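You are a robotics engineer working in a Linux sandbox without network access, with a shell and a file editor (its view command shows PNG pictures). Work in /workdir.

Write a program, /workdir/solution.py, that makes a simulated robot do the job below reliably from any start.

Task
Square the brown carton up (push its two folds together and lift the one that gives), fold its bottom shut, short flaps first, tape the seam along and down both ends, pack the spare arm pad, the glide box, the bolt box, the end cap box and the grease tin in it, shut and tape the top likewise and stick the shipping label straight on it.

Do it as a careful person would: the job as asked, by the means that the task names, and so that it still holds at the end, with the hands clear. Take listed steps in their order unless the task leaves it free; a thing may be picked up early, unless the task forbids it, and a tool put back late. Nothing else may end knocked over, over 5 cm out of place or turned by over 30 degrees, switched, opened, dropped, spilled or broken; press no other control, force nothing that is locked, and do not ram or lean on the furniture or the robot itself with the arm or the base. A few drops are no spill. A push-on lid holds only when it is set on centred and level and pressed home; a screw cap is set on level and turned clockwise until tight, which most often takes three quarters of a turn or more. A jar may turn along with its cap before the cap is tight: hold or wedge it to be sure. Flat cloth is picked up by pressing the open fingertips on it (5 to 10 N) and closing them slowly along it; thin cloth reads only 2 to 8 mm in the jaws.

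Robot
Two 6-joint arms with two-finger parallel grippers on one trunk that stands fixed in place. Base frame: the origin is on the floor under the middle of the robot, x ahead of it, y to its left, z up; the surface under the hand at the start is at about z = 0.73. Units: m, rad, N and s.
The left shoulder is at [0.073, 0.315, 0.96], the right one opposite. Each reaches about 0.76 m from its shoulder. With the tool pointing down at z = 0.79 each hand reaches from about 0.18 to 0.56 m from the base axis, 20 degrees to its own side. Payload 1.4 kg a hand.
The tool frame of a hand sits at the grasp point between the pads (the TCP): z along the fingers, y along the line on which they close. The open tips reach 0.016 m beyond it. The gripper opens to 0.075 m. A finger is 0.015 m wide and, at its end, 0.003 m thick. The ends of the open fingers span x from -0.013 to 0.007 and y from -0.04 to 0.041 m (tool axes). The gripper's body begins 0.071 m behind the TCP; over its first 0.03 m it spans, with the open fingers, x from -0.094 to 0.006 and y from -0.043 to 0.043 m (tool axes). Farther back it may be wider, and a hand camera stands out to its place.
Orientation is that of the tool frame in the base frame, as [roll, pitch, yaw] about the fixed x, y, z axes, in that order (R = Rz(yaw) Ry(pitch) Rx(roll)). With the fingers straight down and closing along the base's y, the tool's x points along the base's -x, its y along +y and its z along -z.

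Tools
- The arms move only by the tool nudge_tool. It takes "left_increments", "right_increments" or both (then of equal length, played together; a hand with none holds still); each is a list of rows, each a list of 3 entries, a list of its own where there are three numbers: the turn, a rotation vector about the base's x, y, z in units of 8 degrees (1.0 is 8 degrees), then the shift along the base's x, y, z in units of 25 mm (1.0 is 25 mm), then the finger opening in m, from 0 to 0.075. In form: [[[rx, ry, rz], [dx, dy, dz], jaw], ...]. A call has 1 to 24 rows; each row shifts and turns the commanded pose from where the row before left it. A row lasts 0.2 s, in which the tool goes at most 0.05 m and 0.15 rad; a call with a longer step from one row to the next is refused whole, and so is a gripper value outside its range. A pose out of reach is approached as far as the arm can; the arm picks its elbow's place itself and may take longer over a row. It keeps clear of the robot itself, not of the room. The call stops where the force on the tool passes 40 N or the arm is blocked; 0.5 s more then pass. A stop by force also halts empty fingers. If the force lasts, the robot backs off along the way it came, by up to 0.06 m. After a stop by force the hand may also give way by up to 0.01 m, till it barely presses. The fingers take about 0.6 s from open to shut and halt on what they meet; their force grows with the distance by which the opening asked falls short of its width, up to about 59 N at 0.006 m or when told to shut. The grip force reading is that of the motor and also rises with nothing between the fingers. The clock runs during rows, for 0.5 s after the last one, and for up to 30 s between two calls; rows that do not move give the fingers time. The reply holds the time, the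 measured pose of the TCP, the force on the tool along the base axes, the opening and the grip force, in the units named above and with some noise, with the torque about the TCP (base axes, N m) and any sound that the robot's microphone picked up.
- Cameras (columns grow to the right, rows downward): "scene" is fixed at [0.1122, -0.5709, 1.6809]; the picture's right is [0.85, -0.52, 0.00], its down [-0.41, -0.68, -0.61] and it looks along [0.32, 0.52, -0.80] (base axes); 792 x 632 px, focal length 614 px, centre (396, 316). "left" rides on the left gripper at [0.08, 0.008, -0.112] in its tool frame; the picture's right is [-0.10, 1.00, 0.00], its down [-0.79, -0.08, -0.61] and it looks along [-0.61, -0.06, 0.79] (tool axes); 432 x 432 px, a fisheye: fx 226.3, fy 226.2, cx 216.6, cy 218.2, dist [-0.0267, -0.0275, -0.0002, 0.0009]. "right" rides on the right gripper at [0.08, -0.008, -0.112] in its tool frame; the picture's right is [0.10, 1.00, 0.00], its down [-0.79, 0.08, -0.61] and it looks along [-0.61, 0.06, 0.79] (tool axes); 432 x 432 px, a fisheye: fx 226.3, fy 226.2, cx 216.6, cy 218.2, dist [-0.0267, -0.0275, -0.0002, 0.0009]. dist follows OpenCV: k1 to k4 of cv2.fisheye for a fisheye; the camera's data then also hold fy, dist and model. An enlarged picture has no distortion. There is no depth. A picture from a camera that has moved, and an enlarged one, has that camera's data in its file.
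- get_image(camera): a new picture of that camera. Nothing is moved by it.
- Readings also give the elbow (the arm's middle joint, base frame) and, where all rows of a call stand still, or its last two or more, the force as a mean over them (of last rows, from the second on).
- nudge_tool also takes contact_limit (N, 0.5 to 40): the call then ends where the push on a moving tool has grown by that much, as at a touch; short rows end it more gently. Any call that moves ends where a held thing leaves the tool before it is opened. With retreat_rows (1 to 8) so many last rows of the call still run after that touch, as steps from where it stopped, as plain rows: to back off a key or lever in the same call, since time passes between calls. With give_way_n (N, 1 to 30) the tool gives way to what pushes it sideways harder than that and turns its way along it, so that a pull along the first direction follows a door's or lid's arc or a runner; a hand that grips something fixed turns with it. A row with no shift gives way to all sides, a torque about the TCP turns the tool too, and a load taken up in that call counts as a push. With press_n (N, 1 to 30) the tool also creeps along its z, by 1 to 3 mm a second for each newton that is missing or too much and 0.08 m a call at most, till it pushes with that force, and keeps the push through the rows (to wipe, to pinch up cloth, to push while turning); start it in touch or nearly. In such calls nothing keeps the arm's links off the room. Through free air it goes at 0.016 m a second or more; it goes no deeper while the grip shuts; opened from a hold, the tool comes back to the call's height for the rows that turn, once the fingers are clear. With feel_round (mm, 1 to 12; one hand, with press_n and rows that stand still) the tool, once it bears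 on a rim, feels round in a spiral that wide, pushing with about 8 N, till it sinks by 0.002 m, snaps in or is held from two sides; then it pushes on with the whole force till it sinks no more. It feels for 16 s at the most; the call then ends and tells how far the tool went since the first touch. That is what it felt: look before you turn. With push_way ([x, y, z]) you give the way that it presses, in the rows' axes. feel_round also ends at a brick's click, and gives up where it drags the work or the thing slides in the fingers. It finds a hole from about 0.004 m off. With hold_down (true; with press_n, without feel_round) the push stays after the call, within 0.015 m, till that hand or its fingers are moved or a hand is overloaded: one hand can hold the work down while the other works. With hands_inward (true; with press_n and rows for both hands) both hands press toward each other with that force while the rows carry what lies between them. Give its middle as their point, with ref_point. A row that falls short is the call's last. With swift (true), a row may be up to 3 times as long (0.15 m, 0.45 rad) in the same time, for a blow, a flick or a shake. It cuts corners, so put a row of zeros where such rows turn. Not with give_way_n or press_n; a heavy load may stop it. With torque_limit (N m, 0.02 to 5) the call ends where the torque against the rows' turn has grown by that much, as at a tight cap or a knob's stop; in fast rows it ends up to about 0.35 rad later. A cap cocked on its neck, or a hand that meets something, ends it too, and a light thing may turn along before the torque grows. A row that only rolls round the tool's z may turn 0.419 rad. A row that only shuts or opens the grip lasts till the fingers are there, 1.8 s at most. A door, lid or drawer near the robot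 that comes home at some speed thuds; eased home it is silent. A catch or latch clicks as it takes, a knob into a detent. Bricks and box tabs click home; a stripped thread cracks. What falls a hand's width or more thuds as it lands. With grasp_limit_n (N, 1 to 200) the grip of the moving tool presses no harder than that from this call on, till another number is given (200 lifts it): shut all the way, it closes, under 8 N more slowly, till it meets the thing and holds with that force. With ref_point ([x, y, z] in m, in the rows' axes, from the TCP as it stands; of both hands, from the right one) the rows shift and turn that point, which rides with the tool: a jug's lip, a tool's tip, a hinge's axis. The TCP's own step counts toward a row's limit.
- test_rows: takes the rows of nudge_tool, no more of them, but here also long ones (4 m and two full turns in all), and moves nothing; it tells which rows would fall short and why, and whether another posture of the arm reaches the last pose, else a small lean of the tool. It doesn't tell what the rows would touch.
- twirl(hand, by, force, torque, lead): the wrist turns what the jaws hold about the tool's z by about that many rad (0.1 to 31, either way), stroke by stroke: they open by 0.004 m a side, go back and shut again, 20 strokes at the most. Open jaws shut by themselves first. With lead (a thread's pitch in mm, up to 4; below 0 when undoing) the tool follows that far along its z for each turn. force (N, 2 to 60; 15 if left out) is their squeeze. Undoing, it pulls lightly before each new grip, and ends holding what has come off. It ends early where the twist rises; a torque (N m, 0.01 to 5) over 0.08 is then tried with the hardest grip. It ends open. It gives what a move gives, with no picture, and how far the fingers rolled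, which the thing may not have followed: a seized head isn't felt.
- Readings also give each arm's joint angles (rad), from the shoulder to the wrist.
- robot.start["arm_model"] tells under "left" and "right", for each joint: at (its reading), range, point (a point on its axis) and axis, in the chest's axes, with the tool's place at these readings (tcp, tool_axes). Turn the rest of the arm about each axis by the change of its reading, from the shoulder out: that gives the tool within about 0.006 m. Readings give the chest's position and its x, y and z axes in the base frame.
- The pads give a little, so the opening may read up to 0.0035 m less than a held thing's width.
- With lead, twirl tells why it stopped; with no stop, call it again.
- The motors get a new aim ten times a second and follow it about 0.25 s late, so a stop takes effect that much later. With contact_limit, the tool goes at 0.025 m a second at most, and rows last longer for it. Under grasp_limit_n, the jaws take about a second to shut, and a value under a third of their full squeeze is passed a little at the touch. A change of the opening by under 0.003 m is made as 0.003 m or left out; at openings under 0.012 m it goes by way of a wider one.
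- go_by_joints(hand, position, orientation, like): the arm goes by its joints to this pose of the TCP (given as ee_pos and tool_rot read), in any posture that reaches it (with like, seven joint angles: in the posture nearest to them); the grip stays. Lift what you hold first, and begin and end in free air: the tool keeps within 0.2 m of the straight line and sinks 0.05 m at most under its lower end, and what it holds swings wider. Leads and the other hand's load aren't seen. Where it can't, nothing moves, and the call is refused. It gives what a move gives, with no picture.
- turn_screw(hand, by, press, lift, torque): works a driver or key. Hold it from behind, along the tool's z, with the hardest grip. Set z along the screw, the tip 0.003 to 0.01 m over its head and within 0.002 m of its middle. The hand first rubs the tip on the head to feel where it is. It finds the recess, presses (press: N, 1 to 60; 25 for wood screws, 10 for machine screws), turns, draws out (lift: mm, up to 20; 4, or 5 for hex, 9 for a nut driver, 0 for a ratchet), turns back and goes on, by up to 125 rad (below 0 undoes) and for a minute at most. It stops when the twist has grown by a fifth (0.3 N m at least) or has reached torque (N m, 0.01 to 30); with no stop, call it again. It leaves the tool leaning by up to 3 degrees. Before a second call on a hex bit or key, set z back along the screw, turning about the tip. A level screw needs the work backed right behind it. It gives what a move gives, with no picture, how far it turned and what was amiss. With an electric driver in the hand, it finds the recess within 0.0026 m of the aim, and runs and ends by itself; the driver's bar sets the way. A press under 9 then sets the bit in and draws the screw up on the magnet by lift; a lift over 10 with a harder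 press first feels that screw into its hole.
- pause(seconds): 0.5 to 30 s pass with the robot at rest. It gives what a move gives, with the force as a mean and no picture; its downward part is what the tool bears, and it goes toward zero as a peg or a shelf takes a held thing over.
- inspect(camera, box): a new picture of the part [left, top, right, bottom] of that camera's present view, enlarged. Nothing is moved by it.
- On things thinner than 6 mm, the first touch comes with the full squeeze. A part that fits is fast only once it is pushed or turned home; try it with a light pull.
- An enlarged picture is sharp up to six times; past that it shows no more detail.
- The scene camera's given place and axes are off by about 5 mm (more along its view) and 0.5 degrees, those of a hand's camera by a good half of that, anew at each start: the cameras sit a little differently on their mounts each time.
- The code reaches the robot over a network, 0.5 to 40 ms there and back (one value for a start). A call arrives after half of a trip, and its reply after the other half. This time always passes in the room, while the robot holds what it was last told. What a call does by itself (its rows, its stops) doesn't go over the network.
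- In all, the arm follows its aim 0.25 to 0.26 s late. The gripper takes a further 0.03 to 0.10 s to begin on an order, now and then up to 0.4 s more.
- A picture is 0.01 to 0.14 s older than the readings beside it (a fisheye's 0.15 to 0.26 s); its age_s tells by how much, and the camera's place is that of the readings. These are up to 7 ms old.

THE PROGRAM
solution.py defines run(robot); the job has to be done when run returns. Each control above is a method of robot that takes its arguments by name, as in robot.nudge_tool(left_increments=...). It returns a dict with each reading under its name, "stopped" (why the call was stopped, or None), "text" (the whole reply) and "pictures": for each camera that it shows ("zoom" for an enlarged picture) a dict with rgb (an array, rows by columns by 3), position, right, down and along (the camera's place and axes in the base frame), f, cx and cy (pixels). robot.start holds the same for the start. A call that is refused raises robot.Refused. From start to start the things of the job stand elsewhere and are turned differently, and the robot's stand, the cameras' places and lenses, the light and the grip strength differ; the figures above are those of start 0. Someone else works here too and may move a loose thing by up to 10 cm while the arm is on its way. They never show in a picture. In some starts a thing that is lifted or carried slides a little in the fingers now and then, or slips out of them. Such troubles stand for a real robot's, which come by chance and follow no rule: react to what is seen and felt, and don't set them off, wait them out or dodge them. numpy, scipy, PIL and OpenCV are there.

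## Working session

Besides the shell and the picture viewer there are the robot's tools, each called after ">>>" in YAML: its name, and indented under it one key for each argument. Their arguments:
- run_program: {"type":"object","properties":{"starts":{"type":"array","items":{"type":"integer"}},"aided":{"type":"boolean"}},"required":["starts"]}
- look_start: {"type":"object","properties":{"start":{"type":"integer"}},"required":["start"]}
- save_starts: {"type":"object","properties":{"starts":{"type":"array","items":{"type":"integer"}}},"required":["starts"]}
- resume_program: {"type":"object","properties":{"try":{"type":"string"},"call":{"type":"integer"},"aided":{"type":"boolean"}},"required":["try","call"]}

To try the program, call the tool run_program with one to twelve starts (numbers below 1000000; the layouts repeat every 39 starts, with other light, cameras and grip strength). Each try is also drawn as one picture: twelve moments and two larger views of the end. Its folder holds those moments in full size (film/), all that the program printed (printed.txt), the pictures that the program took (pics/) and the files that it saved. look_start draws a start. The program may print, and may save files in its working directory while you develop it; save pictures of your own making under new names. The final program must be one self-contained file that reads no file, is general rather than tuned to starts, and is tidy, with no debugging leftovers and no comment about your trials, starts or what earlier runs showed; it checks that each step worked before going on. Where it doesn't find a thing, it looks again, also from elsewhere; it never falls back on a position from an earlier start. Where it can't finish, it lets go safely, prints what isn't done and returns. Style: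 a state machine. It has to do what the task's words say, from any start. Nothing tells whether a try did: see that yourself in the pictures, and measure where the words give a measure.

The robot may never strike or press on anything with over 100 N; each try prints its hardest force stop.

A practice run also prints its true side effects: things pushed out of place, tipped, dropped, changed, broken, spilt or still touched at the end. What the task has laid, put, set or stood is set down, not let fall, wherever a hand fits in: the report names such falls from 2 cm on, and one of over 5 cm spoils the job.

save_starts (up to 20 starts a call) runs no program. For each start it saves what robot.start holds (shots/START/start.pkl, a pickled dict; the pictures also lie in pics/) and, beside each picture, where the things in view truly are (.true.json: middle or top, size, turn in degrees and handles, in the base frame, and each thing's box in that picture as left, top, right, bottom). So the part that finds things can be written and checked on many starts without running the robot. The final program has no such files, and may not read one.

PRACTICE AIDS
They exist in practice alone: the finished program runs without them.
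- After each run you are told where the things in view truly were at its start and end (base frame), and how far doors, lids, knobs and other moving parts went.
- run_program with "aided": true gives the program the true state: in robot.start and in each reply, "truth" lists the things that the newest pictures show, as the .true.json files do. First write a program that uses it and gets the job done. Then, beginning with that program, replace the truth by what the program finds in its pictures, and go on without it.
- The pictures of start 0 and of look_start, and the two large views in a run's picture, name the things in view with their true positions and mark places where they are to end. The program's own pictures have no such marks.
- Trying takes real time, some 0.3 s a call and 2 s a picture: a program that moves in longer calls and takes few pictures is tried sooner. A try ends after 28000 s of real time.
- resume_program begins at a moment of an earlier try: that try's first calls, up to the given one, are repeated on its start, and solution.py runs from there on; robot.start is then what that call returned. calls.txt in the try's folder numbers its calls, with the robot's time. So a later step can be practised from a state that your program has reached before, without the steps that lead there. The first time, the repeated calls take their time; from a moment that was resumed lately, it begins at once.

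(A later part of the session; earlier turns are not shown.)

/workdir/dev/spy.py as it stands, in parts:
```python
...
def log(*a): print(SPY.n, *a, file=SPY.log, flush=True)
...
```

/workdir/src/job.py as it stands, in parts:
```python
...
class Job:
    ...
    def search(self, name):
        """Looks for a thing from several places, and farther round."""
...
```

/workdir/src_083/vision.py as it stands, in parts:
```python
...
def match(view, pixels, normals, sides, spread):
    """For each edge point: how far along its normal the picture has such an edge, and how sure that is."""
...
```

```bash
cd /workdir && for s in 11 12 14 5 17; do echo == $s; grep -E "^[0-9]+ ==|top " runs/085_start$s/log.txt | sed -E 's/^([0-9]+) (== [a-z_]+).*/\1 \2/; s/^([0-9]+) +([a-z]+ [a-z0-9]*).* top ([-0-9\/?]+).*/\1 \2 \3/' | awk '/==/{st=$3; next} {if ($NF!=last) print st, $0; last=$NF}' | head -14; done
```

```text
== 11
centre 48 carton met 0/0/?/-0
centre 64 carton met 0/0/0/-0
squeeze 79    f4 nearer 2.1 T[0.554 -0.096 0.737] a[1.00 0.01 -0.00] b1 tilt -0 open 2.0 bot 0/0/0/-0 top 0/0/0/-0 F [ 0 -4 -4] [1 4 1]
squeeze 83    f7 nearer 2.8 T[0.560 -0.094 0.749] a[1.00 0.04 -0.00] b2 tilt -4 open 2.0 bot 0/0/0/-0 top 0/0/0/-0 F [ 0 -7 -5] [0 7 0]
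squeeze 89    f16 nearer 4.6 T[0.560 -0.093 0.751] a[1.00 0.05 -0.00] b3 tilt 0 open 11.8 bot 0/-0/0/-0 top 0/0/0/-0 F [ 0 -17 -5] [ 0 16 -1]
squeeze 95 gave nearer 0/0/0/-0
square_up 128 alone  1/0/0/-0
square_up 130    114 T[0.554 0.004 0.803] a[0.99 0.10 -0.00] b6 tilt -0 open 125.5 bot 1/0/0/-0 top 1/0/0/-0 F [ 0 0 -2] [-1 -2 -2]
square_up 132 over  1/0/0/-0
fold_short 174 stroke 75 1/-0/0/-0
fold_long 193 carton met 0/-0/0/-0
fold_long 202 stroke 30 0/-0/1/-0
fold_long 204 stroke 30 1/-0/1/-0
fold_long 208 stroke 32 2/-0/1/-0
== 12
centre 49 carton met 0/0/0/-0
squeeze 94    f4 nearer 2.0 T[0.534 -0.097 0.737] a[1.00 -0.06 0.00] b-4 tilt -0 open 2.0 bot 0/0/0/-0 top 0/0/0/-0 F [ 0 -5 -5] [0 4 1]
squeeze 98    f7 nearer 2.5 T[0.538 -0.095 0.749] a[1.00 -0.05 -0.01] b-3 tilt -4 open 2.0 bot 0/0/0/-0 top 0/0/0/-0 F [ 0 -8 -5] [0 7 0]
squeeze 102    f13 nearer 3.6 T[0.539 -0.095 0.750] a[1.00 -0.04 -0.00] b-2 tilt -4 open 2.0 bot 0/0/0/-0 top 0/0/0/-0 F [ 0 -14 -6] [ 0 13 -1]
squeeze 110 gave nearer 0/0/0/-0
squeeze 117    TROUBLE squeeze the carton didn't give T[0.534 -0.097 0.737] a[1.00 -0.06 0.00] b-4 tilt 0 open 2.0 bot 0/0/0/0 top 0/0/0/-0 F [ 0 0 -1] [0 0 1]
recover 126 carton met 0/0/0/-0
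squeeze 146    f4 nearer 2.4 T[0.535 -0.093 0.737] a[1.00 -0.07 0.00] b-4 tilt 0 open 2.0 bot 0/0/0/0 top 0/0/0/-0 F [-1 -3 -3] [1 4 2]
squeeze 152    f10 nearer 4.6 T[0.538 -0.092 0.747] a[1.00 -0.06 -0.00] b-3 tilt -3 open 2.0 bot 0/0/0/0 top 0/0/0/-0 F [-1 -9 -4] [ 1 10 1]
squeeze 160    f23 nearer 7.6 T[0.539 -0.091 0.750] a[1.00 -0.05 0.00] b-3 tilt 0 open 11.2 bot 0/0/0/0 top 0/0/0/-0 F [ -2 -22 -4] [ 2 22 0]
squeeze 164 gave nearer 0/0/0/-0
squeeze 169    TROUBLE squeeze stopped in row 3 (right hand): the force on the tool passed its limit at 40 N (the readings are from after the stop); the commanded pose is now the measured one T[0.543 -0.021 0.819] a[1.00 -0.05 0.00] b-3 tilt 0 open 83.2 bot 0/0/0/0 top 0/0/0/-0 F [0 0 0] [0 0 0]
recover 182 carton met 0/0/0/-0
square_up 206 alone  1/0/0/-0
== 14
centre 48 carton met ?/0/0/-0
squeeze 80    f4 nearer 3.1 T[0.541 -0.013 0.737] a[1.00 0.02 0.00] b1 tilt -0 open 2.0 bot 0/0/0/0 top ?/0/0/-0 F [ 0 -4 -3] [0 4 1]
squeeze 86    f10 nearer 4.8 T[0.542 -0.012 0.748] a[1.00 0.02 0.00] b1 tilt -3 open 2.0 bot 0/0/0/0 top ?/0/0/-0 F [ 1 -10 -4] [ 0 10 0]
squeeze 90    f16 nearer 6.0 T[0.545 -0.011 0.750] a[1.00 0.04 -0.00] b2 tilt -4 open 2.0 bot 0/0/0/0 top ?/0/0/-0 F [ 1 -16 -4] [ 0 17 -1]
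squeeze 96 gave nearer ?/0/0/-0
squeeze 103    TROUBLE squeeze the carton didn't give T[0.542 -0.013 0.737] a[1.00 0.02 0.00] b1 tilt 0 open 2.0 bot -0/0/0/0 top ?/0/0/-0 F [ 0 0 -1] [1 0 2]
recover 112 carton met ?/0/0/-0
squeeze 131 carton met ?/0/0/0
squeeze 146    f4 nearer 3.1 T[0.556 -0.015 0.737] a[1.00 0.05 0.00] b3 tilt 0 open 2.0 bot 0/0/0/0 top ?/0/0/0 F [ 1 -3 -3] [0 4 0]
squeeze 148    f7 nearer 4.0 T[0.556 -0.014 0.737] a[1.00 0.05 0.00] b3 tilt 0 open 2.0 bot 0/0/0/0 top ?/0/0/0 F [ 1 -7 -4] [0 7 1]
squeeze 152    f10 nearer 4.5 T[0.561 -0.013 0.746] a[1.00 0.07 -0.00] b4 tilt -3 open 2.0 bot 0/0/0/0 top ?/0/0/0 F [ 1 -10 -4] [-1 10 0]
squeeze 158    f19 nearer 7.9 T[0.562 -0.010 0.751] a[1.00 0.08 -0.00] b5 tilt 0 open 11.8 bot 0/0/0/0 top ?/0/0/0 F [ 2 -19 -4] [-2 19 -1]
squeeze 164 gave nearer ?/0/0/0
square_up 196 alone  0/0/0/0
== 5
centre 51 carton met 0/0/0/-0
squeeze 93    f4 nearer 0.9 T[0.543 -0.042 0.737] a[1.00 -0.08 0.00] b-5 tilt 0 open 2.0 bot 0/0/0/-0 top 0/0/0/-0 F [ 0 -4 -4] [1 4 0]
squeeze 103    f16 nearer 2.3 T[0.545 -0.040 0.749] a[1.00 -0.08 -0.00] b-4 tilt 0 open 10.4 bot 0/0/0/-0 top 0/0/0/-0 F [ -1 -17 -5] [ 1 16 -1]
squeeze 109 gave nearer 0/0/0/-0
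square_up 142 alone  1/0/0/-0
square_up 144    114 T[0.540 0.002 0.803] a[1.00 -0.04 -0.00] b-2 tilt -0 open 124.7 bot 0/0/0/-0 top 1/0/0/-0 F [0 0 0] [ 0 -1 -2]
square_up 146 over  1/0/0/-0
fold_long 207 carton met 0/0/0/-0
fold_long 216 stroke 30 0/0/1/-0
fold_long 218 stroke 30 1/0/1/-0
fold_long 222 stroke 32 2/0/1/-0
fold_long 224 stroke 50 3/0/1/-0
fold_long 233 carton met 2/0/1/-0
turn_over 336 carton met 2/0/0/-0
== 17
centre 48 carton met 0/0/?/?
centre 52 carton met 0/0/0/?
squeeze 68 carton met 0/0/0/-0
squeeze 77    f4 nearer 1.9 T[0.544 0.014 0.737] a[1.00 -0.02 -0.00] b-1 tilt 0 open 2.0 bot 0/0/0/-0 top 0/0/0/-0 F [ 0 -4 -4] [0 4 0]
squeeze 83    f10 nearer 2.5 T[0.544 0.015 0.748] a[1.00 -0.02 0.00] b-1 tilt -3 open 2.7 bot 0/0/0/-0 top 0/0/0/-0 F [ 0 -10 -4] [ 0 10 -1]
squeeze 85    f13 nearer 3.9 T[0.544 0.015 0.748] a[1.00 -0.02 0.00] b-1 tilt 0 open 9.4 bot 0/0/0/-0 top 0/0/0/-0 F [ 0 -14 -5] [ 0 13 0]
squeeze 87    f16 nearer 3.8 T[0.545 0.016 0.749] a[1.00 -0.01 -0.00] b-1 tilt 0 open 10.7 bot 0/0/0/-0 top 0/0/0/-0 F [ 0 -17 -5] [ 0 16 -1]
squeeze 89    f20 nearer 4.3 T[0.546 0.017 0.751] a[1.00 -0.00 -0.00] b-0 tilt 0 open 12.0 bot 0/0/0/-0 top 0/0/0/-0 F [ 0 -20 -5] [ 0 20 -2]
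squeeze 93 gave nearer 0/0/0/-0
square_up 125 alone  1/0/0/-0
square_up 127    114 T[0.537 0.064 0.807] a[1.00 0.03 0.00] b2 tilt -0 open 120.3 bot 0/0/0/-0 top 1/0/0/-0 F [0 0 1] [-1 -2 -3]
square_up 129 over  1/0/0/-0
fold_long 190 carton met 0/0/0/-0
fold_long 201 stroke 30 1/0/0/-0
```

```bash
cd /workdir; cat dev/spy.py
```

```text
# ---------------------------------------------------------------- dev only
import pickle, time, base64
np.set_printoptions(precision=1, suppress=True, linewidth=200)
class Spy:
    def __init__(s, robot):
        s.robot, s.start, s.Refused, s.n, s.truth, s.shots = robot, robot.start, robot.Refused, 0, {}, []
        s.log = open('log.txt', 'w'); s.box = None; s.gauge = np.eye(4); s.marks = {}; s.clock = 0
        s.take(robot.start)
    def take(s, r):
        s.now = r.get('truth') or []
        for t in s.now: s.truth[t['name']] = t
        if s.now: s.box = truth_carton(s.now, s.box)
    def __getattr__(s, name):
        def call(**kw):
            s.n += 1; r = getattr(s.robot, name)(**kw); s.clock = r.get('clock', s.clock)
            if name in ('get_image', 'inspect'): s.take(r)
            odd = {k: v for k, v in r.items() if not (k.startswith(('left_', 'right_', 'chest')) or 'stops so far' in k or 'joints allow' in k or 'times; it' in k or k in ('text', 'clock', 'pictures', 'truth', 'taken', 'arm_model')) and v is not None}
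            if odd and not QUIET(odd): log('   !', name, str(odd)[:170])
            return r
        return call
QUIET = lambda odd: False
def log(*a): print(SPY.n, *a, file=SPY.log, flush=True)
def fmt(v):
    if isinstance(v, float): return '%.2f' % v
    if isinstance(v, (list, tuple)): return '[' + ' '.join(map(fmt, v)) + ']'
    if isinstance(v, dict): return '{' + ' '.join(k[:1] + ':' + fmt(x) for k, x in v.items()) + '}'
    return ' '.join(str(v).split())
def true_text():
    if not SPY.box: return ''
    K, th, fl = SPY.box; K = SPY.gauge @ K
    ends = ['/'.join('%.0f' % fl[w, e] if (w, e) in fl else '?' for w in WALLS) for e in (-1, 1)]
    return 'T[%.3f %.3f %.3f] a[%.2f %.2f %.2f] b%.0f tilt %.0f open %.1f bot %s top %s' % (*K[:3, 3], *K[:3, 0], np.arctan2(-K[0, 1], K[1, 1]) / DEG, np.arcsin(K[2, 1]) / DEG, th / DEG, *ends)
def state_of():
    j = SPY.job; plain = lambda o: {k: v for k, v in o.__dict__.items() if k not in ('robot', 'arms', 'eyes', 'arm', 'scene', 'reply', 'held', 'carton', 'leaflet')}
    return dict(job=plain(j), eyes=plain(j.eyes), arms={h: plain(j.arms[h]) for h in HANDS}, held={h: j.arms[h].held and tuple(j.arms[h].held) for h in HANDS},
                leaflet=[tuple(p) for p in j.eyes.leaflet], carton=j.eyes.carton and tuple(j.eyes.carton), n=SPY.n, gauge=SPY.gauge, box=SPY.box, truth=SPY.truth, reply={k: v for k, v in j.arms.reply.items() if k not in ('pictures', 'text', 'truth')})
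def restore(j, st):
    j.__dict__.update(st['job']); j.eyes.__dict__.update(st['eyes']); j.eyes.carton = st['carton'] and Carton(*st['carton']); j.eyes.leaflet = [Part(*p) for p in st.get('leaflet', [])]
    for h in HANDS: j.arms[h].__dict__.update(st['arms'][h]); j.arms[h].held = st['held'][h] and Held(*st['held'][h])
def note(tag, views=None, carton=None, thing=None, **kw):
    text = ' '.join(k + ' ' + fmt(v) for k, v in kw.items())
    if tag == 'survey' and SPY.box:
        E = SPY.job.eyes; SPY.gauge = E.carton.middle() @ inv(SPY.box[0]); SPY.gauge = slid(np.eye(4), (*SPY.gauge[:2, 3], heading(SPY.gauge)))
        text += ' gauge ' + off(E.carton.middle(), SPY.box[0]); P = _true_poses(SPY.truth.values())
        text += ''.join(' | %s %.0f %.0f %.0f' % (n[:5], *((E.things[n] - SPY.gauge @ P[n])[:2, 3] * 1000), 0 if 'tin' in n else ((heading(E.things[n]) - heading(SPY.gauge @ P[n])) / DEG + 90) % 180 - 90) for n in P)
    if carton:
        M = carton.middle(); text += ' at %.3f %.3f %.0f open %.0f flaps %s' % (*carton.place[:2, 3], heading(carton.place) / DEG, carton.opening / DEG, '/'.join('%.0f' % a for a in carton.flaps / DEG))
        if SPY.box:
            K = SPY.gauge @ SPY.box[0]; text += ' err %s %.1f ' % (fmt((M - K)[:3, 3] * 1000), ((np.arctan2(M[1, 1], M[0, 1]) - np.arctan2(K[1, 1], K[0, 1])) / DEG + 90) % 180 - 90) + true_text()[true_text().index('tilt'):]
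    if thing:
        name, pose = thing; P = _true_poses(SPY.truth.values()); text += ' ' + name + ' at %.3f %.3f %.3f %.0f' % (*pose[:3, 3], heading(pose) / DEG) + (' err ' + fmt(off(pose, SPY.gauge @ P[name])) if name in P else '')
    log(tag, text)
    if views:
        pickle.dump(dict(state=state_of(), found=carton and tuple(carton), thing=thing, views=[(v.camera, v.call, v.meta, v.reply) for v in views]), open('n%04d_%s.pkl' % (SPY.n, tag.replace(' ', '_')), 'wb'))
def say(tag, *hands):
    A = SPY.job.arms
    for h in hands or HANDS:
        T, C = A.pose(h), A[h].goal
        log('  ', tag, h[0], 'dp', fmt(((T - C)[:3, 3] * 1000).round().astype(int)), 'F', fmt(A.force(h)), 'jaw %.1f' % (1000 * A.opening(h)))
def peek(tag, radius=0.27):
    E = SPY.job.eyes
    if not SPY.box: log('  ', tag); return 0
    E.overlook(SPY.box[0][:3, 3], radius); log('  ', tag, true_text(), 'F', *[fmt(SPY.job.arms.force(h).round().astype(int)) for h in HANDS]); return SPY.box[1] / DEG
def mark(state):
    SPY.marks[state] = pickle.loads(pickle.dumps(dict(state_of(), state=state))); pickle.dump(SPY.marks, open('marks.pkl', 'wb')); log('== %s t=%.0f' % (state, SPY.clock), *(['rss', __import__('resource').getrusage(0).ru_maxrss // 1024] if state in ('turn_gun', None) else []))
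    return None if state == STOP else state
_view_of = Eyes.view_of
def view_of(self, camera, picture):
    v = _view_of(self, camera, picture); v.call = SPY.n; v.meta = {k: x for k, x in picture.items() if k != 'rgb'}
    v.reply = {k: x for k, x in self.arms.reply.items() if k.startswith(('left_', 'right_'))}; return v
Eyes.view_of = view_of
def spy(job, state):
    global SPY
    SPY = Spy(job.arms.robot); SPY.job = job; job.arms.robot = job.eyes.robot = SPY
    if STATE:
        restore(job, STATE); SPY.n, SPY.gauge, SPY.box, state = STATE['n'], STATE['gauge'], STATE['box'], STATE['state']; SPY.truth = dict(STATE['truth'], **SPY.truth)
    return job, state
_eyes_init = Eyes.__init__
def eyes_init(self, robot, arms):
    if STATE: robot.start['pictures'] = {c: dict(m, rgb=np.zeros(m['shape'], np.uint8)) for c, m in METAS.items()}
    _eyes_init(self, robot, arms)
Eyes.__init__ = eyes_init
def guarded(f):
    def g(*a, **k):
        try: return f(*a, **k)
        except Trouble: raise
        except Exception as e: log('DEVFAIL', f.__name__, repr(e)[:150]); return a[0] if f.__name__ == 'mark' else 0
    return g
note, say, peek, mark = map(guarded, (note, say, peek, mark))
ROLLERS = False
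@guarded
def true_roller(centre):
    if not (ROLLERS and SPY.box): return
    A = SPY.job.arms; SPY.get_image(camera='scene'); t = SPY.truth['red tape gun']; G = A.pose('right') @ A['right'].held.pose
    c, h = vec(*t['centre']), vec(*t['handles'][0]); a, b = unit(G[:3, :3] @ vec(-0.094, -0.016, 0)), unit(SPY.gauge[:3, :3] @ (h - c))
    R = rot(np.cross(a, b)) @ G[:3, :3]; p = apply(SPY.gauge, c) + R @ ROLLER; K = SPY.gauge @ SPY.box[0]
    C = level(*K[:2, 3], heading(centre) + ((np.arctan2(K[1, 1], K[0, 1]) - np.arctan2(centre[1, 1], centre[0, 1]) + np.pi / 2) % np.pi - np.pi / 2), K[2, 3])
    log('     true roll', fmt((apply(inv(C), p) * 1000).round().astype(int)), 'gun err', fmt((centre[:3, :3].T @ (p - A.tip('right')) * 1000).round().astype(int)), 'swivel', fmt((centre[:3, :3].T @ np.cross(a, b) / DEG).round().astype(int)), 'carton moved', fmt((centre[:3, :3].T @ (C - centre)[:3, 3] * 1000).round().astype(int)), '%.1f' % ((heading(C) - heading(centre)) / DEG))
```

```bash
cd /workdir && cat > dev/tf <<'EOF'
#!/bin/bash
# tf RUN: where the top flaps' angles change
python3 - "$@" <<'PY'
import re,sys
for run in sys.argv[1:]:
    st,last,out='',None,[]
    for l in open('/workdir/runs/%s/log.txt'%run):
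        m=re.match(r'(\d+) == (\w+)',l)
        if m: st=m.group(2); continue
        m=re.search(r' top ([-\d?]+)/([-\d?]+)/([-\d?]+)/([-\d?]+)',l)
        if m:
            v=[0 if x=='?' else int(x) for x in m.groups()]
            if last is None or max(abs(a-b) for a,b in zip(v,last))>=2:
                out.append('%s@%s:%s'%(st,l.split()[0],'/'.join(map(str,v)))); last=v
                if max(v)>10: break
    print(run,' '.join(out))
PY
EOF
chmod +x dev/tf; dev/tf 085_start{11,12,14,5,17,3,4,8} 083_start{6,9,12,15,19} 081_start{0,2,13,18}; dev/g 085_start11 '== turn_over' 160 | head -22
```

```text
085_start11 centre@48:0/0/0/0 fold_long@208:2/0/1/0 turn_over@338:8/0/4/0 pack@400:8/0/2/0 pack@427:4/0/2/0 fold_short@517:4/2/1/2
085_start12 centre@49:0/0/0/0 fold_long@284:2/0/1/0 fold_long@290:0/0/1/0 turn_over@417:7/0/2/0 pack@502:4/0/1/0 fold_short@592:4/2/1/2
085_start14 centre@48:0/0/0/0 fold_long@274:2/0/1/0 fold_long@280:0/0/1/0 turn_over@462:8/0/6/0 pack@538:8/0/4/0 pack@564:5/0/4/0 fold_short@667:5/2/4/2
085_start5 centre@51:0/0/0/0 fold_long@222:2/0/1/0 pack@454:-1/0/0/0 return_board@539:-2/0/-2/0 fold_short@562:-1/12/-2/12
085_start17 centre@48:0/0/0/0 pack@482:-2/0/0/0 return_board@511:-2/0/-2/0 fold_short@533:-2/10/-2/11
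085_start3 centre@51:0/0/0/0 fold_long@208:2/0/1/0 turn_over@443:13/-1/3/0
085_start4 turn_gun@49:0/0/0/0 fold_long@244:2/0/1/0 fold_long@250:0/0/1/0 turn_over@405:9/0/0/0 turn_over@412:1/0/0/0
085_start8 centre@50:0/0/0/0 fold_long@255:2/0/0/0 pack@493:-1/0/0/0 fold_short@595:-2/12/0/14
083_start6 centre@45:0/0/0/0 fold_long@209:2/0/0/0 fold_long@213:0/0/0/0 fold_short@531:-1/10/1/12
083_start9 centre@48:0/0/0/0 fold_long@189:1/0/2/0 turn_over@327:1/0/0/0 return_board@504:0/0/-2/0 fold_short@525:0/12/-2/15
083_start12 centre@47:0/0/0/0 fold_short@198:1/0/2/0
083_start15 centre@49:0/0/0/0 fold_long@214:0/0/2/0 fold_long@223:1/0/0/0 pack@455:-2/-1/0/0 pack@511:-2/-21/0/0 pack@521:-2/-7/0/0 return_board@551:-2/-7/-2/0 fold_short@572:-1/13/-2/15
083_start19 centre@47:0/0/0/0 pack@379:1/-2/0/0 return_board@504:0/-1/-2/0 fold_short@525:0/13/-2/11
081_start0 centre@49:0/0/0/0 fold_long@208:2/0/1/0 turn_over@433:0/0/1/0 return_board@624:0/0/-1/0 fold_short@646:0/10/-1/12
081_start2 centre@48:0/0/0/0 fold_long@220:2/0/1/0 turn_over@646:1/0/-1/0 fold_short@863:0/10/-2/14
081_start13 centre@46:0/0/0/0 fold_long@257:2/0/1/0 turn_over@368:0/0/1/0 return_board@616:-1/0/-2/0 fold_short@638:-1/14/-2/14
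081_start18 centre@48:0/0/0/0 fold_long@208:2/0/1/0 pack@420:0/0/0/0 return_board@484:0/0/-2/0 fold_short@506:0/11/-2/13
318 == turn_over t=446
322 carton met [0.60] at 0.422 -0.038 54 open 89 flaps 92/90/92/90 err [-1.3 1.4 0.7] -0.5 tilt 0 open 88.2 bot 90/94/90/92
330    up l dp [-33 -24 9] F [0.4 0.7 1.9] jaw 0.0
330    up r dp [19 6 18] F [ 0.6 0.6 -0.2] jaw 0.0
331    up T[0.410 -0.053 0.782] b-124 tilt -0 open 88.2 bot 90/94/90/92 F [0 1 2] [1 1 0]
333    down l dp [-47 -41 83] F [ 3.1 -1.6 -12. ] jaw 0.0
333    down r dp [33 25 95] F [ -0.6 -3.4 -16. ] jaw 0.0
338 carton met [0.34 0.33 0.37 0.33] at 0.425 -0.037 56 open 89 flaps 0/-0/1/0 err [ 3.2 -0.9 0.8] -1.0 tilt -0 open 88.2 bot 90/91/90/92 top 8/0/4/-0
338 carton met [0.53] at 0.421 -0.034 56 open 93 flaps 2/0/2/0 err [-1.3 1.7 0.8] -1.2 tilt -0 open 88.2 bot 90/91/90/92 top 8/0/4/-0
338 == fetch_board t=470
341 find met [0.71 0.71] order board at 0.466 0.248 0.727 -3 err -1.5 3.3 -3.2 mm 0.3 deg
341 find met [0.55] spare arm pad at 0.562 0.240 0.742 86 err 0.2 0.8 -0.3 mm -0.4 deg
341 find met [0.75] glide box at 0.354 0.293 0.740 -93 err 0.1 2.4 -1.5 mm 0.2 deg
341 find met [0.83] bolt box at 0.449 0.292 0.741 -94 err 0.0 1.8 -1.1 mm -0.1 deg
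341 find met [0.53] end cap box at 0.348 0.200 0.742 -3 err -0.5 4.4 -0.1 mm 0.6 deg
341 find met [0.89] grease tin at 0.451 0.199 0.742 -3 err -2.5 3.4 -0.2 mm -89.6 deg
345 carton met [0.65] at 0.421 -0.034 56 open 93 flaps 7/1/4/-0 err [-1.7 2.1 0.7] -1.0 tilt 0 open 88.2 bot 90/91/90/92 top 8/0/4/-0
358 carton met [0.59] at 0.375 -0.030 45 open 93 flaps 7/1/3/-0 err [-0.5 3.2 0.6] -1.5 tilt -0 open 88.2 bot 90/91/90/90 top 8/0/4/-0
359 == pack t=501
362 find met [0.54] spare arm pad at 0.563 0.241 0.742 87 err 1.6 2.1 -0.1 mm 0.5 deg
375 held met [0.71] moved [1.5 0.8 1. ] turned [-0.1 1. -0.3] spare arm pad at 0.411 -0.021 0.949 -45 err 5.0 0.7 -1.0 mm -0.9 deg
375 carton met [0.57] at 0.377 -0.031 46 open 93 flaps 8/0/3/-0 err [1.4 2.6 0.8] -0.5 tilt -0 open 88.2 bot 90/91/90/90 top 8/0/4/-0
```

```bash
cd /workdir && ls runs/085_start11; cat runs/085_start11/printed.txt | tail -12; for s in 085_start{11,12,14,5,17,3,4,8} 083_start{6,9,15,19} 081_start{0,2,13,18}; do echo == $s; awk '/== turn_over/{f=1} /== fetch_board/{f=0} f' runs/$s/log.txt | grep -E "up |down|!|TROUBLE" | cut -c1-150; done
```

```text
calls.txt
film
film.png
log.txt
marks.pkl
n0024_survey.pkl
n0026_find.pkl
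n0029_find.pkl
n0037_held.pkl
n0045_find.pkl
n0048_carton.pkl
n0052_carton.pkl
n0064_carton.pkl
n0068_carton.pkl
n0104_carton.pkl
n0108_carton.pkl
n0123_carton.pkl
n0137_carton.pkl
n0141_carton.pkl
n0163_carton.pkl
n0167_carton.pkl
n0189_carton.pkl
n0193_carton.pkl
n0219_carton.pkl
n0224_find.pkl
n0235_carton.pkl
n0235_held.pkl
n0241_carton.pkl
n0241_held.pkl
n0273_carton.pkl
n0273_held.pkl
n0309_held.pkl
n0316_find.pkl
n0318_carton.pkl
n0322_carton.pkl
n0338_carton.pkl
n0341_find.pkl
n0345_carton.pkl
n0358_carton.pkl
n0362_find.pkl
n0375_carton.pkl
n0375_held.pkl
n0390_find.pkl
n0400_carton.pkl
n0400_held.pkl
n0415_find.pkl
n0427_carton.pkl
n0427_held.pkl
n0442_find.pkl
n0453_carton.pkl
n0453_held.pkl
n0468_find.pkl
n0478_carton.pkl
n0478_held.pkl
n0492_find.pkl
n0496_carton.pkl
n0510_carton.pkl
n0514_carton.pkl
n0529_carton.pkl
n0533_carton.pkl
n0548_carton.pkl
n0552_carton.pkl
n0568_carton.pkl
n0572_carton.pkl
n0587_carton.pkl
n0591_carton.pkl
pics
printed.txt
solution.py
fold_short: a flap doesn't give
fold_short: a flap doesn't give
fold_short: a flap doesn't give
fold_short: a flap doesn't give
Not done: fold the top shut, tape the top, put the tape gun back, stick the label on.
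== 085_start11
330    up l dp [-33 -24 9] F [0.4 0.7 1.9] jaw 0.0
330    up r dp [19 6 18] F [ 0.6 0.6 -0.2] jaw 0.0
331    up T[0.410 -0.053 0.782] a[0.00 0.00 1.00] b-124 tilt -0 open 88.2 bot 90/94/90/92 top 1/0/1/-0 F [0 1 2] [1 1 0]
333    down l dp [-47 -41 83] F [ 3.1 -1.6 -12. ] jaw 0.0
333    down r dp [33 25 95] F [ -0.6 -3.4 -16. ] jaw 0.0
== 085_start12
409    up l dp [-33 -22 9] F [0.1 0.2 1.5] jaw 0.0
409    up r dp [22 6 20] F [-0. -0.1 -0.1] jaw 0.0
410    up T[0.416 -0.052 0.782] a[-0.00 -0.00 1.00] b-125 tilt -0 open 87.8 bot 90/93/90/92 top 1/0/0/-0 F [0 0 2] [0 0 0]
412    down l dp [-45 -40 84] F [ 3. -2. -12.3] jaw 0.0
412    down r dp [39 22 92] F [ -1.1 -3. -15.6] jaw 0.0
== 085_start14
454    up l dp [-31 -22 6] F [ 0.7 -0. 2. ] jaw 0.0
454    up r dp [18 11 18] F [-0.6 -3.5 1.6] jaw 0.0
455    up T[0.421 -0.040 0.782] a[-0.00 0.00 1.00] b-127 tilt 0 open 88.0 bot 90/94/90/91 top 0/0/0/-0 F [1 0 2] [-1 -4 2]
457    down l dp [-46 -43 84] F [ 2.9 -1.2 -12.8] jaw 0.0
457    down r dp [35 29 93] F [ -1.2 -6.7 -14.1] jaw 0.0
== 085_start5
345    up l dp [-5 -5 -1] F [-3.6 -5.1 0.8] jaw 0.0
345    up r dp [8 3 6] F [3.2 3.5 0.2] jaw 0.0
346    up T[0.420 -0.042 0.855] a[-0.08 0.03 1.00] b-132 tilt 5 open 88.3 bot 90/93/90/92 top 3/0/0/0 F [-4 -5 1] [3 3 0]
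348    down l dp [-4 -3 7] F [-3.6 -5.7 0.6] jaw 0.0
348    down r dp [9 3 7] F [4.6 4.2 0.1] jaw 0.0
== 085_start17
327    up l dp [-15 1 -2] F [-3.1 -6.5 -0.3] jaw 0.0
327    up r dp [16 -2 5] F [2. 5.6 0.2] jaw 0.0
328    up T[0.417 0.017 0.865] a[0.04 -0.02 1.00] b-112 tilt -2 open 87.8 bot 90/90/90/91 top 0/0/1/0 F [-3 -6 0] [2 6 0]
330    down l dp [-18 3 4] F [-2.1 -7.3 -0.8] jaw 0.0
330    down r dp [16 -2 10] F [ 3.2 7. -0.8] jaw 0.0
== 085_start3
435    up l dp [-32 -24 12] F [ 0.2 -0.1 -0.3] jaw 0.0
435    up r dp [20 9 18] F [-0. -0.5 0.1] jaw 0.0
436    up T[0.389 -0.028 0.782] a[-0.00 0.00 1.00] b-117 tilt 0 open 88.0 bot 90/91/90/92 top 1/0/1/0 F [0 0 0] [ 0 -1 0]
438    down l dp [-41 -43 88] F [ 1.9 -1.1 -13.7] jaw 0.0
438    down r dp [35 31 91] F [ -0.5 -6.2 -12.5] jaw 0.0
== 085_start4
404    up l dp [-12 2 -5] F [-2.1 -7.1 -0. ] jaw 0.0
404    up r dp [10 1 14] F [ 4.1 5.9 -1.2] jaw 0.0
405    up T[0.415 -0.039 0.838] a[-0.01 -0.16 0.99] b-124 tilt -5 open 88.1 bot 90/92/90/94 top 9/-0/0/0 F [-2 -7 0] [ 4 6 -1]
407    down l dp [-15 1 13] F [-2.7 -8.4 -3.9] jaw 0.0
407    down r dp [ 6 0 17] F [ 7. 8.9 -3.2] jaw 0.0
== 085_start8
379    up l dp [-6 -2 -5] F [-4.8 -4.3 1.5] jaw 0.0
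379    up r dp [7 1 4] F [4.4 4.6 0.4] jaw 0.0
380    up T[0.413 -0.045 0.857] a[-0.06 0.02 1.00] b-127 tilt 4 open 87.8 bot 90/91/90/90 top 1/0/0/0 F [-5 -4 2] [4 5 0]
382    down l dp [-8 -2 5] F [-3.9 -5.4 0.3] jaw 0.0
382    down r dp [8 0 5] F [5.2 5.6 0.2] jaw 0.0
== 083_start6
328    up l dp [-4 -8 8] F [-4.1 -7.3 -0.5] jaw 0.0
328    up r dp [ 0 4 -1] F [4.5 7.3 0.4] jaw 0.0
329    up T[0.413 0.036 0.871] a[0.03 0.02 1.00] b-119 tilt -1 open 87.7 bot 90/92/90/90 top 1/0/1/-0 F [-4 -7 0] [5 7 0]
331    down l dp [-4 -9 11] F [-3.8 -6.6 0.2] jaw 0.0
331    down r dp [-3 3 5] F [ 5.8 9.4 -1.2] jaw 0.0
== 083_start9
326    up l dp [ 1 -13 10] F [-4. -6.3 -0.8] jaw 0.0
326    up r dp [-4 6 -1] F [4.1 6.1 0.4] jaw 0.0
327    up T[0.413 0.037 0.871] a[0.11 -0.08 0.99] b-126 tilt -8 open 88.1 bot 90/91/90/93 top 1/0/0/0 F [-4 -6 -1] [4 6 0]
329    down l dp [ 3 -12 10] F [-3.8 -6.3 0. ] jaw 0.0
329    down r dp [-3 7 6] F [ 4.5 6.8 -0.3] jaw 0.0
== 083_start15
351    up l dp [-4 -8 4] F [-5. -6.8 0.2] jaw 0.0
351    up r dp [-2 4 -5] F [4. 4.8 1.3] jaw 0.0
352    up T[0.409 0.034 0.870] a[0.05 0.07 1.00] b-123 tilt -0 open 88.0 bot 90/91/90/92 top 1/0/1/0 F [-5 -7 0] [4 5 1]
354    down l dp [-2 -7 12] F [-4. -7.3 0.1] jaw 0.0
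354    down r dp [ 0 6 11] F [ 5.8 7.4 -0.9] jaw 0.0
== 083_start19
329    up l dp [ -4 -10 8] F [-4. -6.1 0.8] jaw 0.0
329    up r dp [-3 2 0] F [ 4.5 8.4 -0.1] jaw 0.0
330    up T[0.403 0.039 0.874] a[0.22 -0.10 0.97] b-120 tilt -14 open 87.8 bot 90/90/90/92 top 1/0/0/0 F [-4 -6 1] [5 8 0]
332    down l dp [ -2 -11 8] F [-3.9 -5.7 1.3] jaw 0.0
332    down r dp [-3 2 6] F [ 4.5 9. -0.9] jaw 0.0
== 081_start0
441    up l dp [-3 -8 5] F [-4.7 -6.6 -0. ] jaw 0.0
441    up r dp [-6 7 0] F [4.5 4.6 0.7] jaw 0.0
442    up T[0.406 0.003 0.865] a[0.15 -0.04 0.99] b-128 tilt -8 open 88.4 bot 90/91/90/93 top 0/0/1/0 F [-5 -7 0] [4 5 1]
444    down l dp [ 3 -12 15] F [-4.9 -6.4 -1. ] jaw 0.0
444    down r dp [-4 8 4] F [4.3 4.4 0.2] jaw 0.0
== 081_start2
654    up l dp [ -8 -12 3] F [-5.2 -4.4 1.5] jaw 0.0
654    up r dp [-1 4 4] F [ 6. 5.9 -0.2] jaw 0.0
655    up T[0.420 -0.061 0.871] a[-0.21 0.30 0.93] b-132 tilt 21 open 88.4 bot 90/91/90/92 top 1/-0/-1/-0 F [-5 -4 2] [6 6 0]
657    down l dp [ -2 -13 8] F [-5. -5.1 0.8] jaw 0.0
657    down r dp [-4 4 5] F [ 6.3 5.9 -0.3] jaw 0.0
== 081_start13
375    up l dp [ -5 -10 11] F [-5.7 -5.7 -0.3] jaw 0.0
375    up r dp [-2 3 -2] F [4.9 4.3 1.1] jaw 0.0
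376    up T[0.417 -0.057 0.869] a[-0.23 0.26 0.94] b-133 tilt 20 open 88.2 bot 90/90/90/90 top 0/0/1/0 F [-6 -6 0] [5 4 1]
378    down l dp [ -4 -11 16] F [-5.5 -5.5 -0.1] jaw 0.0
378    down r dp [-1 3 3] F [ 6.9 7.1 -0.7] jaw 0.0
== 081_start18
329    up l dp [-1 -7 4] F [-5.9 -6.5 -0.4] jaw 0.0
329    up r dp [-1 4 2] F [4.5 4.9 0.5] jaw 0.0
330    up T[0.413 -0.048 0.877] a[-0.05 0.11 0.99] b-134 tilt 6 open 87.8 bot 90/91/90/94 top 1/-0/1/0 F [-6 -7 0] [5 5 0]
332    down l dp [-1 -8 3] F [-6. -6. 0.5] jaw 0.0
332    down r dp [0 4 3] F [5.2 5.2 0.2] jaw 0.0
```

```bash
cd /workdir && for s in 083_start7 084_start7 083_start12 081_start7; do echo == $s; awk '/== turn_over/{f=1} /== fetch_board/{f=0} f' runs/$s/log.txt | cut -c1-170 | head -24; done; diff <(sed -n '/def turn_over/,/def fetch_board/p' src_083/job.py) <(sed -n '/def turn_over/,/def fetch_board/p' src/job.py)
```

```text
== 083_start7
317 == turn_over t=437
321 carton met [0.51] at 0.426 -0.042 53 open 88 flaps 92/90/91/90 err [-0.7 2.6 0.6] -0.7 tilt 0 open 87.7 bot 90/90/90/91 top 2/0/0/0
329    up l dp [-4 -6 -6] F [-6.3 -5.5 1.6] jaw 0.0
329    up r dp [0 3 1] F [5.1 5.3 0.5] jaw 0.0
330    up T[0.433 -0.069 0.925] a[-0.48 0.45 -0.75] b40 tilt 41 open 87.7 bot 90/90/90/91 top 1/0/0/0 F [-6 -6 2] [5 5 1]
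332    down l dp [-1 -5 9] F [-5.5 -6.9 0.4] jaw 0.0
332    down r dp [ 3 4 15] F [ 7.2 9. -3.1] jaw 0.0
337 carton met [0.41 0.38 0.40 0.39] at 0.421 -0.051 46 open 88 flaps -1/0/1/-0 err [ -0.5 1.4 -83.4] -0.3 tilt -0 open 87.7 bot 90/90/90/91 top 1/0/1/1
== 084_start7
== 083_start12
== 081_start7
11c11,14
<         arms.wait(2)
---
>         # Fingertips that twist against each other don't hold the carton back by their friction.
>         arms.move({h: [tips(h, goal, high, 0, 15 + SIDE[h] * twist) for twist in (-13, 0, -13, 0)] for h in HANDS},
>                   pushes=self.inward(8))
>         arms.wait(1)
18,19c21,22
<         guesses = [eyes.carton._replace(place=goal, stance=ON_BOTTOM, flaps=np.zeros(4)), eyes.carton._replace(place=goal)]
<         if self.look_at_carton(*HANDS, guesses=guesses, flaps=0.05).stance != ON_BOTTOM:
---
>         self.expect(place=goal)
>         if not self.is_upright():
21d23
<         self.bent, self.stuck = np.zeros((2, 2)), set()
22a25,37
> 
>     def is_upright(self):
>         """Finds the carton with its bottom taped, and tells whether it stands on that."""
>         eyes, views = self.eyes, self.carton_views(*HANDS)
>         upright = eyes.carton._replace(stance=ON_BOTTOM, flaps=np.zeros(4))
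>         inverted = upright._replace(stance=ON_FLAPS, flaps=np.full(4, np.pi / 2))
>         place = eyes.find_carton(views, [upright, inverted]).place
>         if eyes.tape_on_top(views):
>             eyes.carton = inverted._replace(place=place)
>             return False
>         eyes.find_carton(views, [upright._replace(place=place)], 0.05, 0.05)
>         self.bent, self.stuck = np.zeros((2, 2)), set()
>         return True
```

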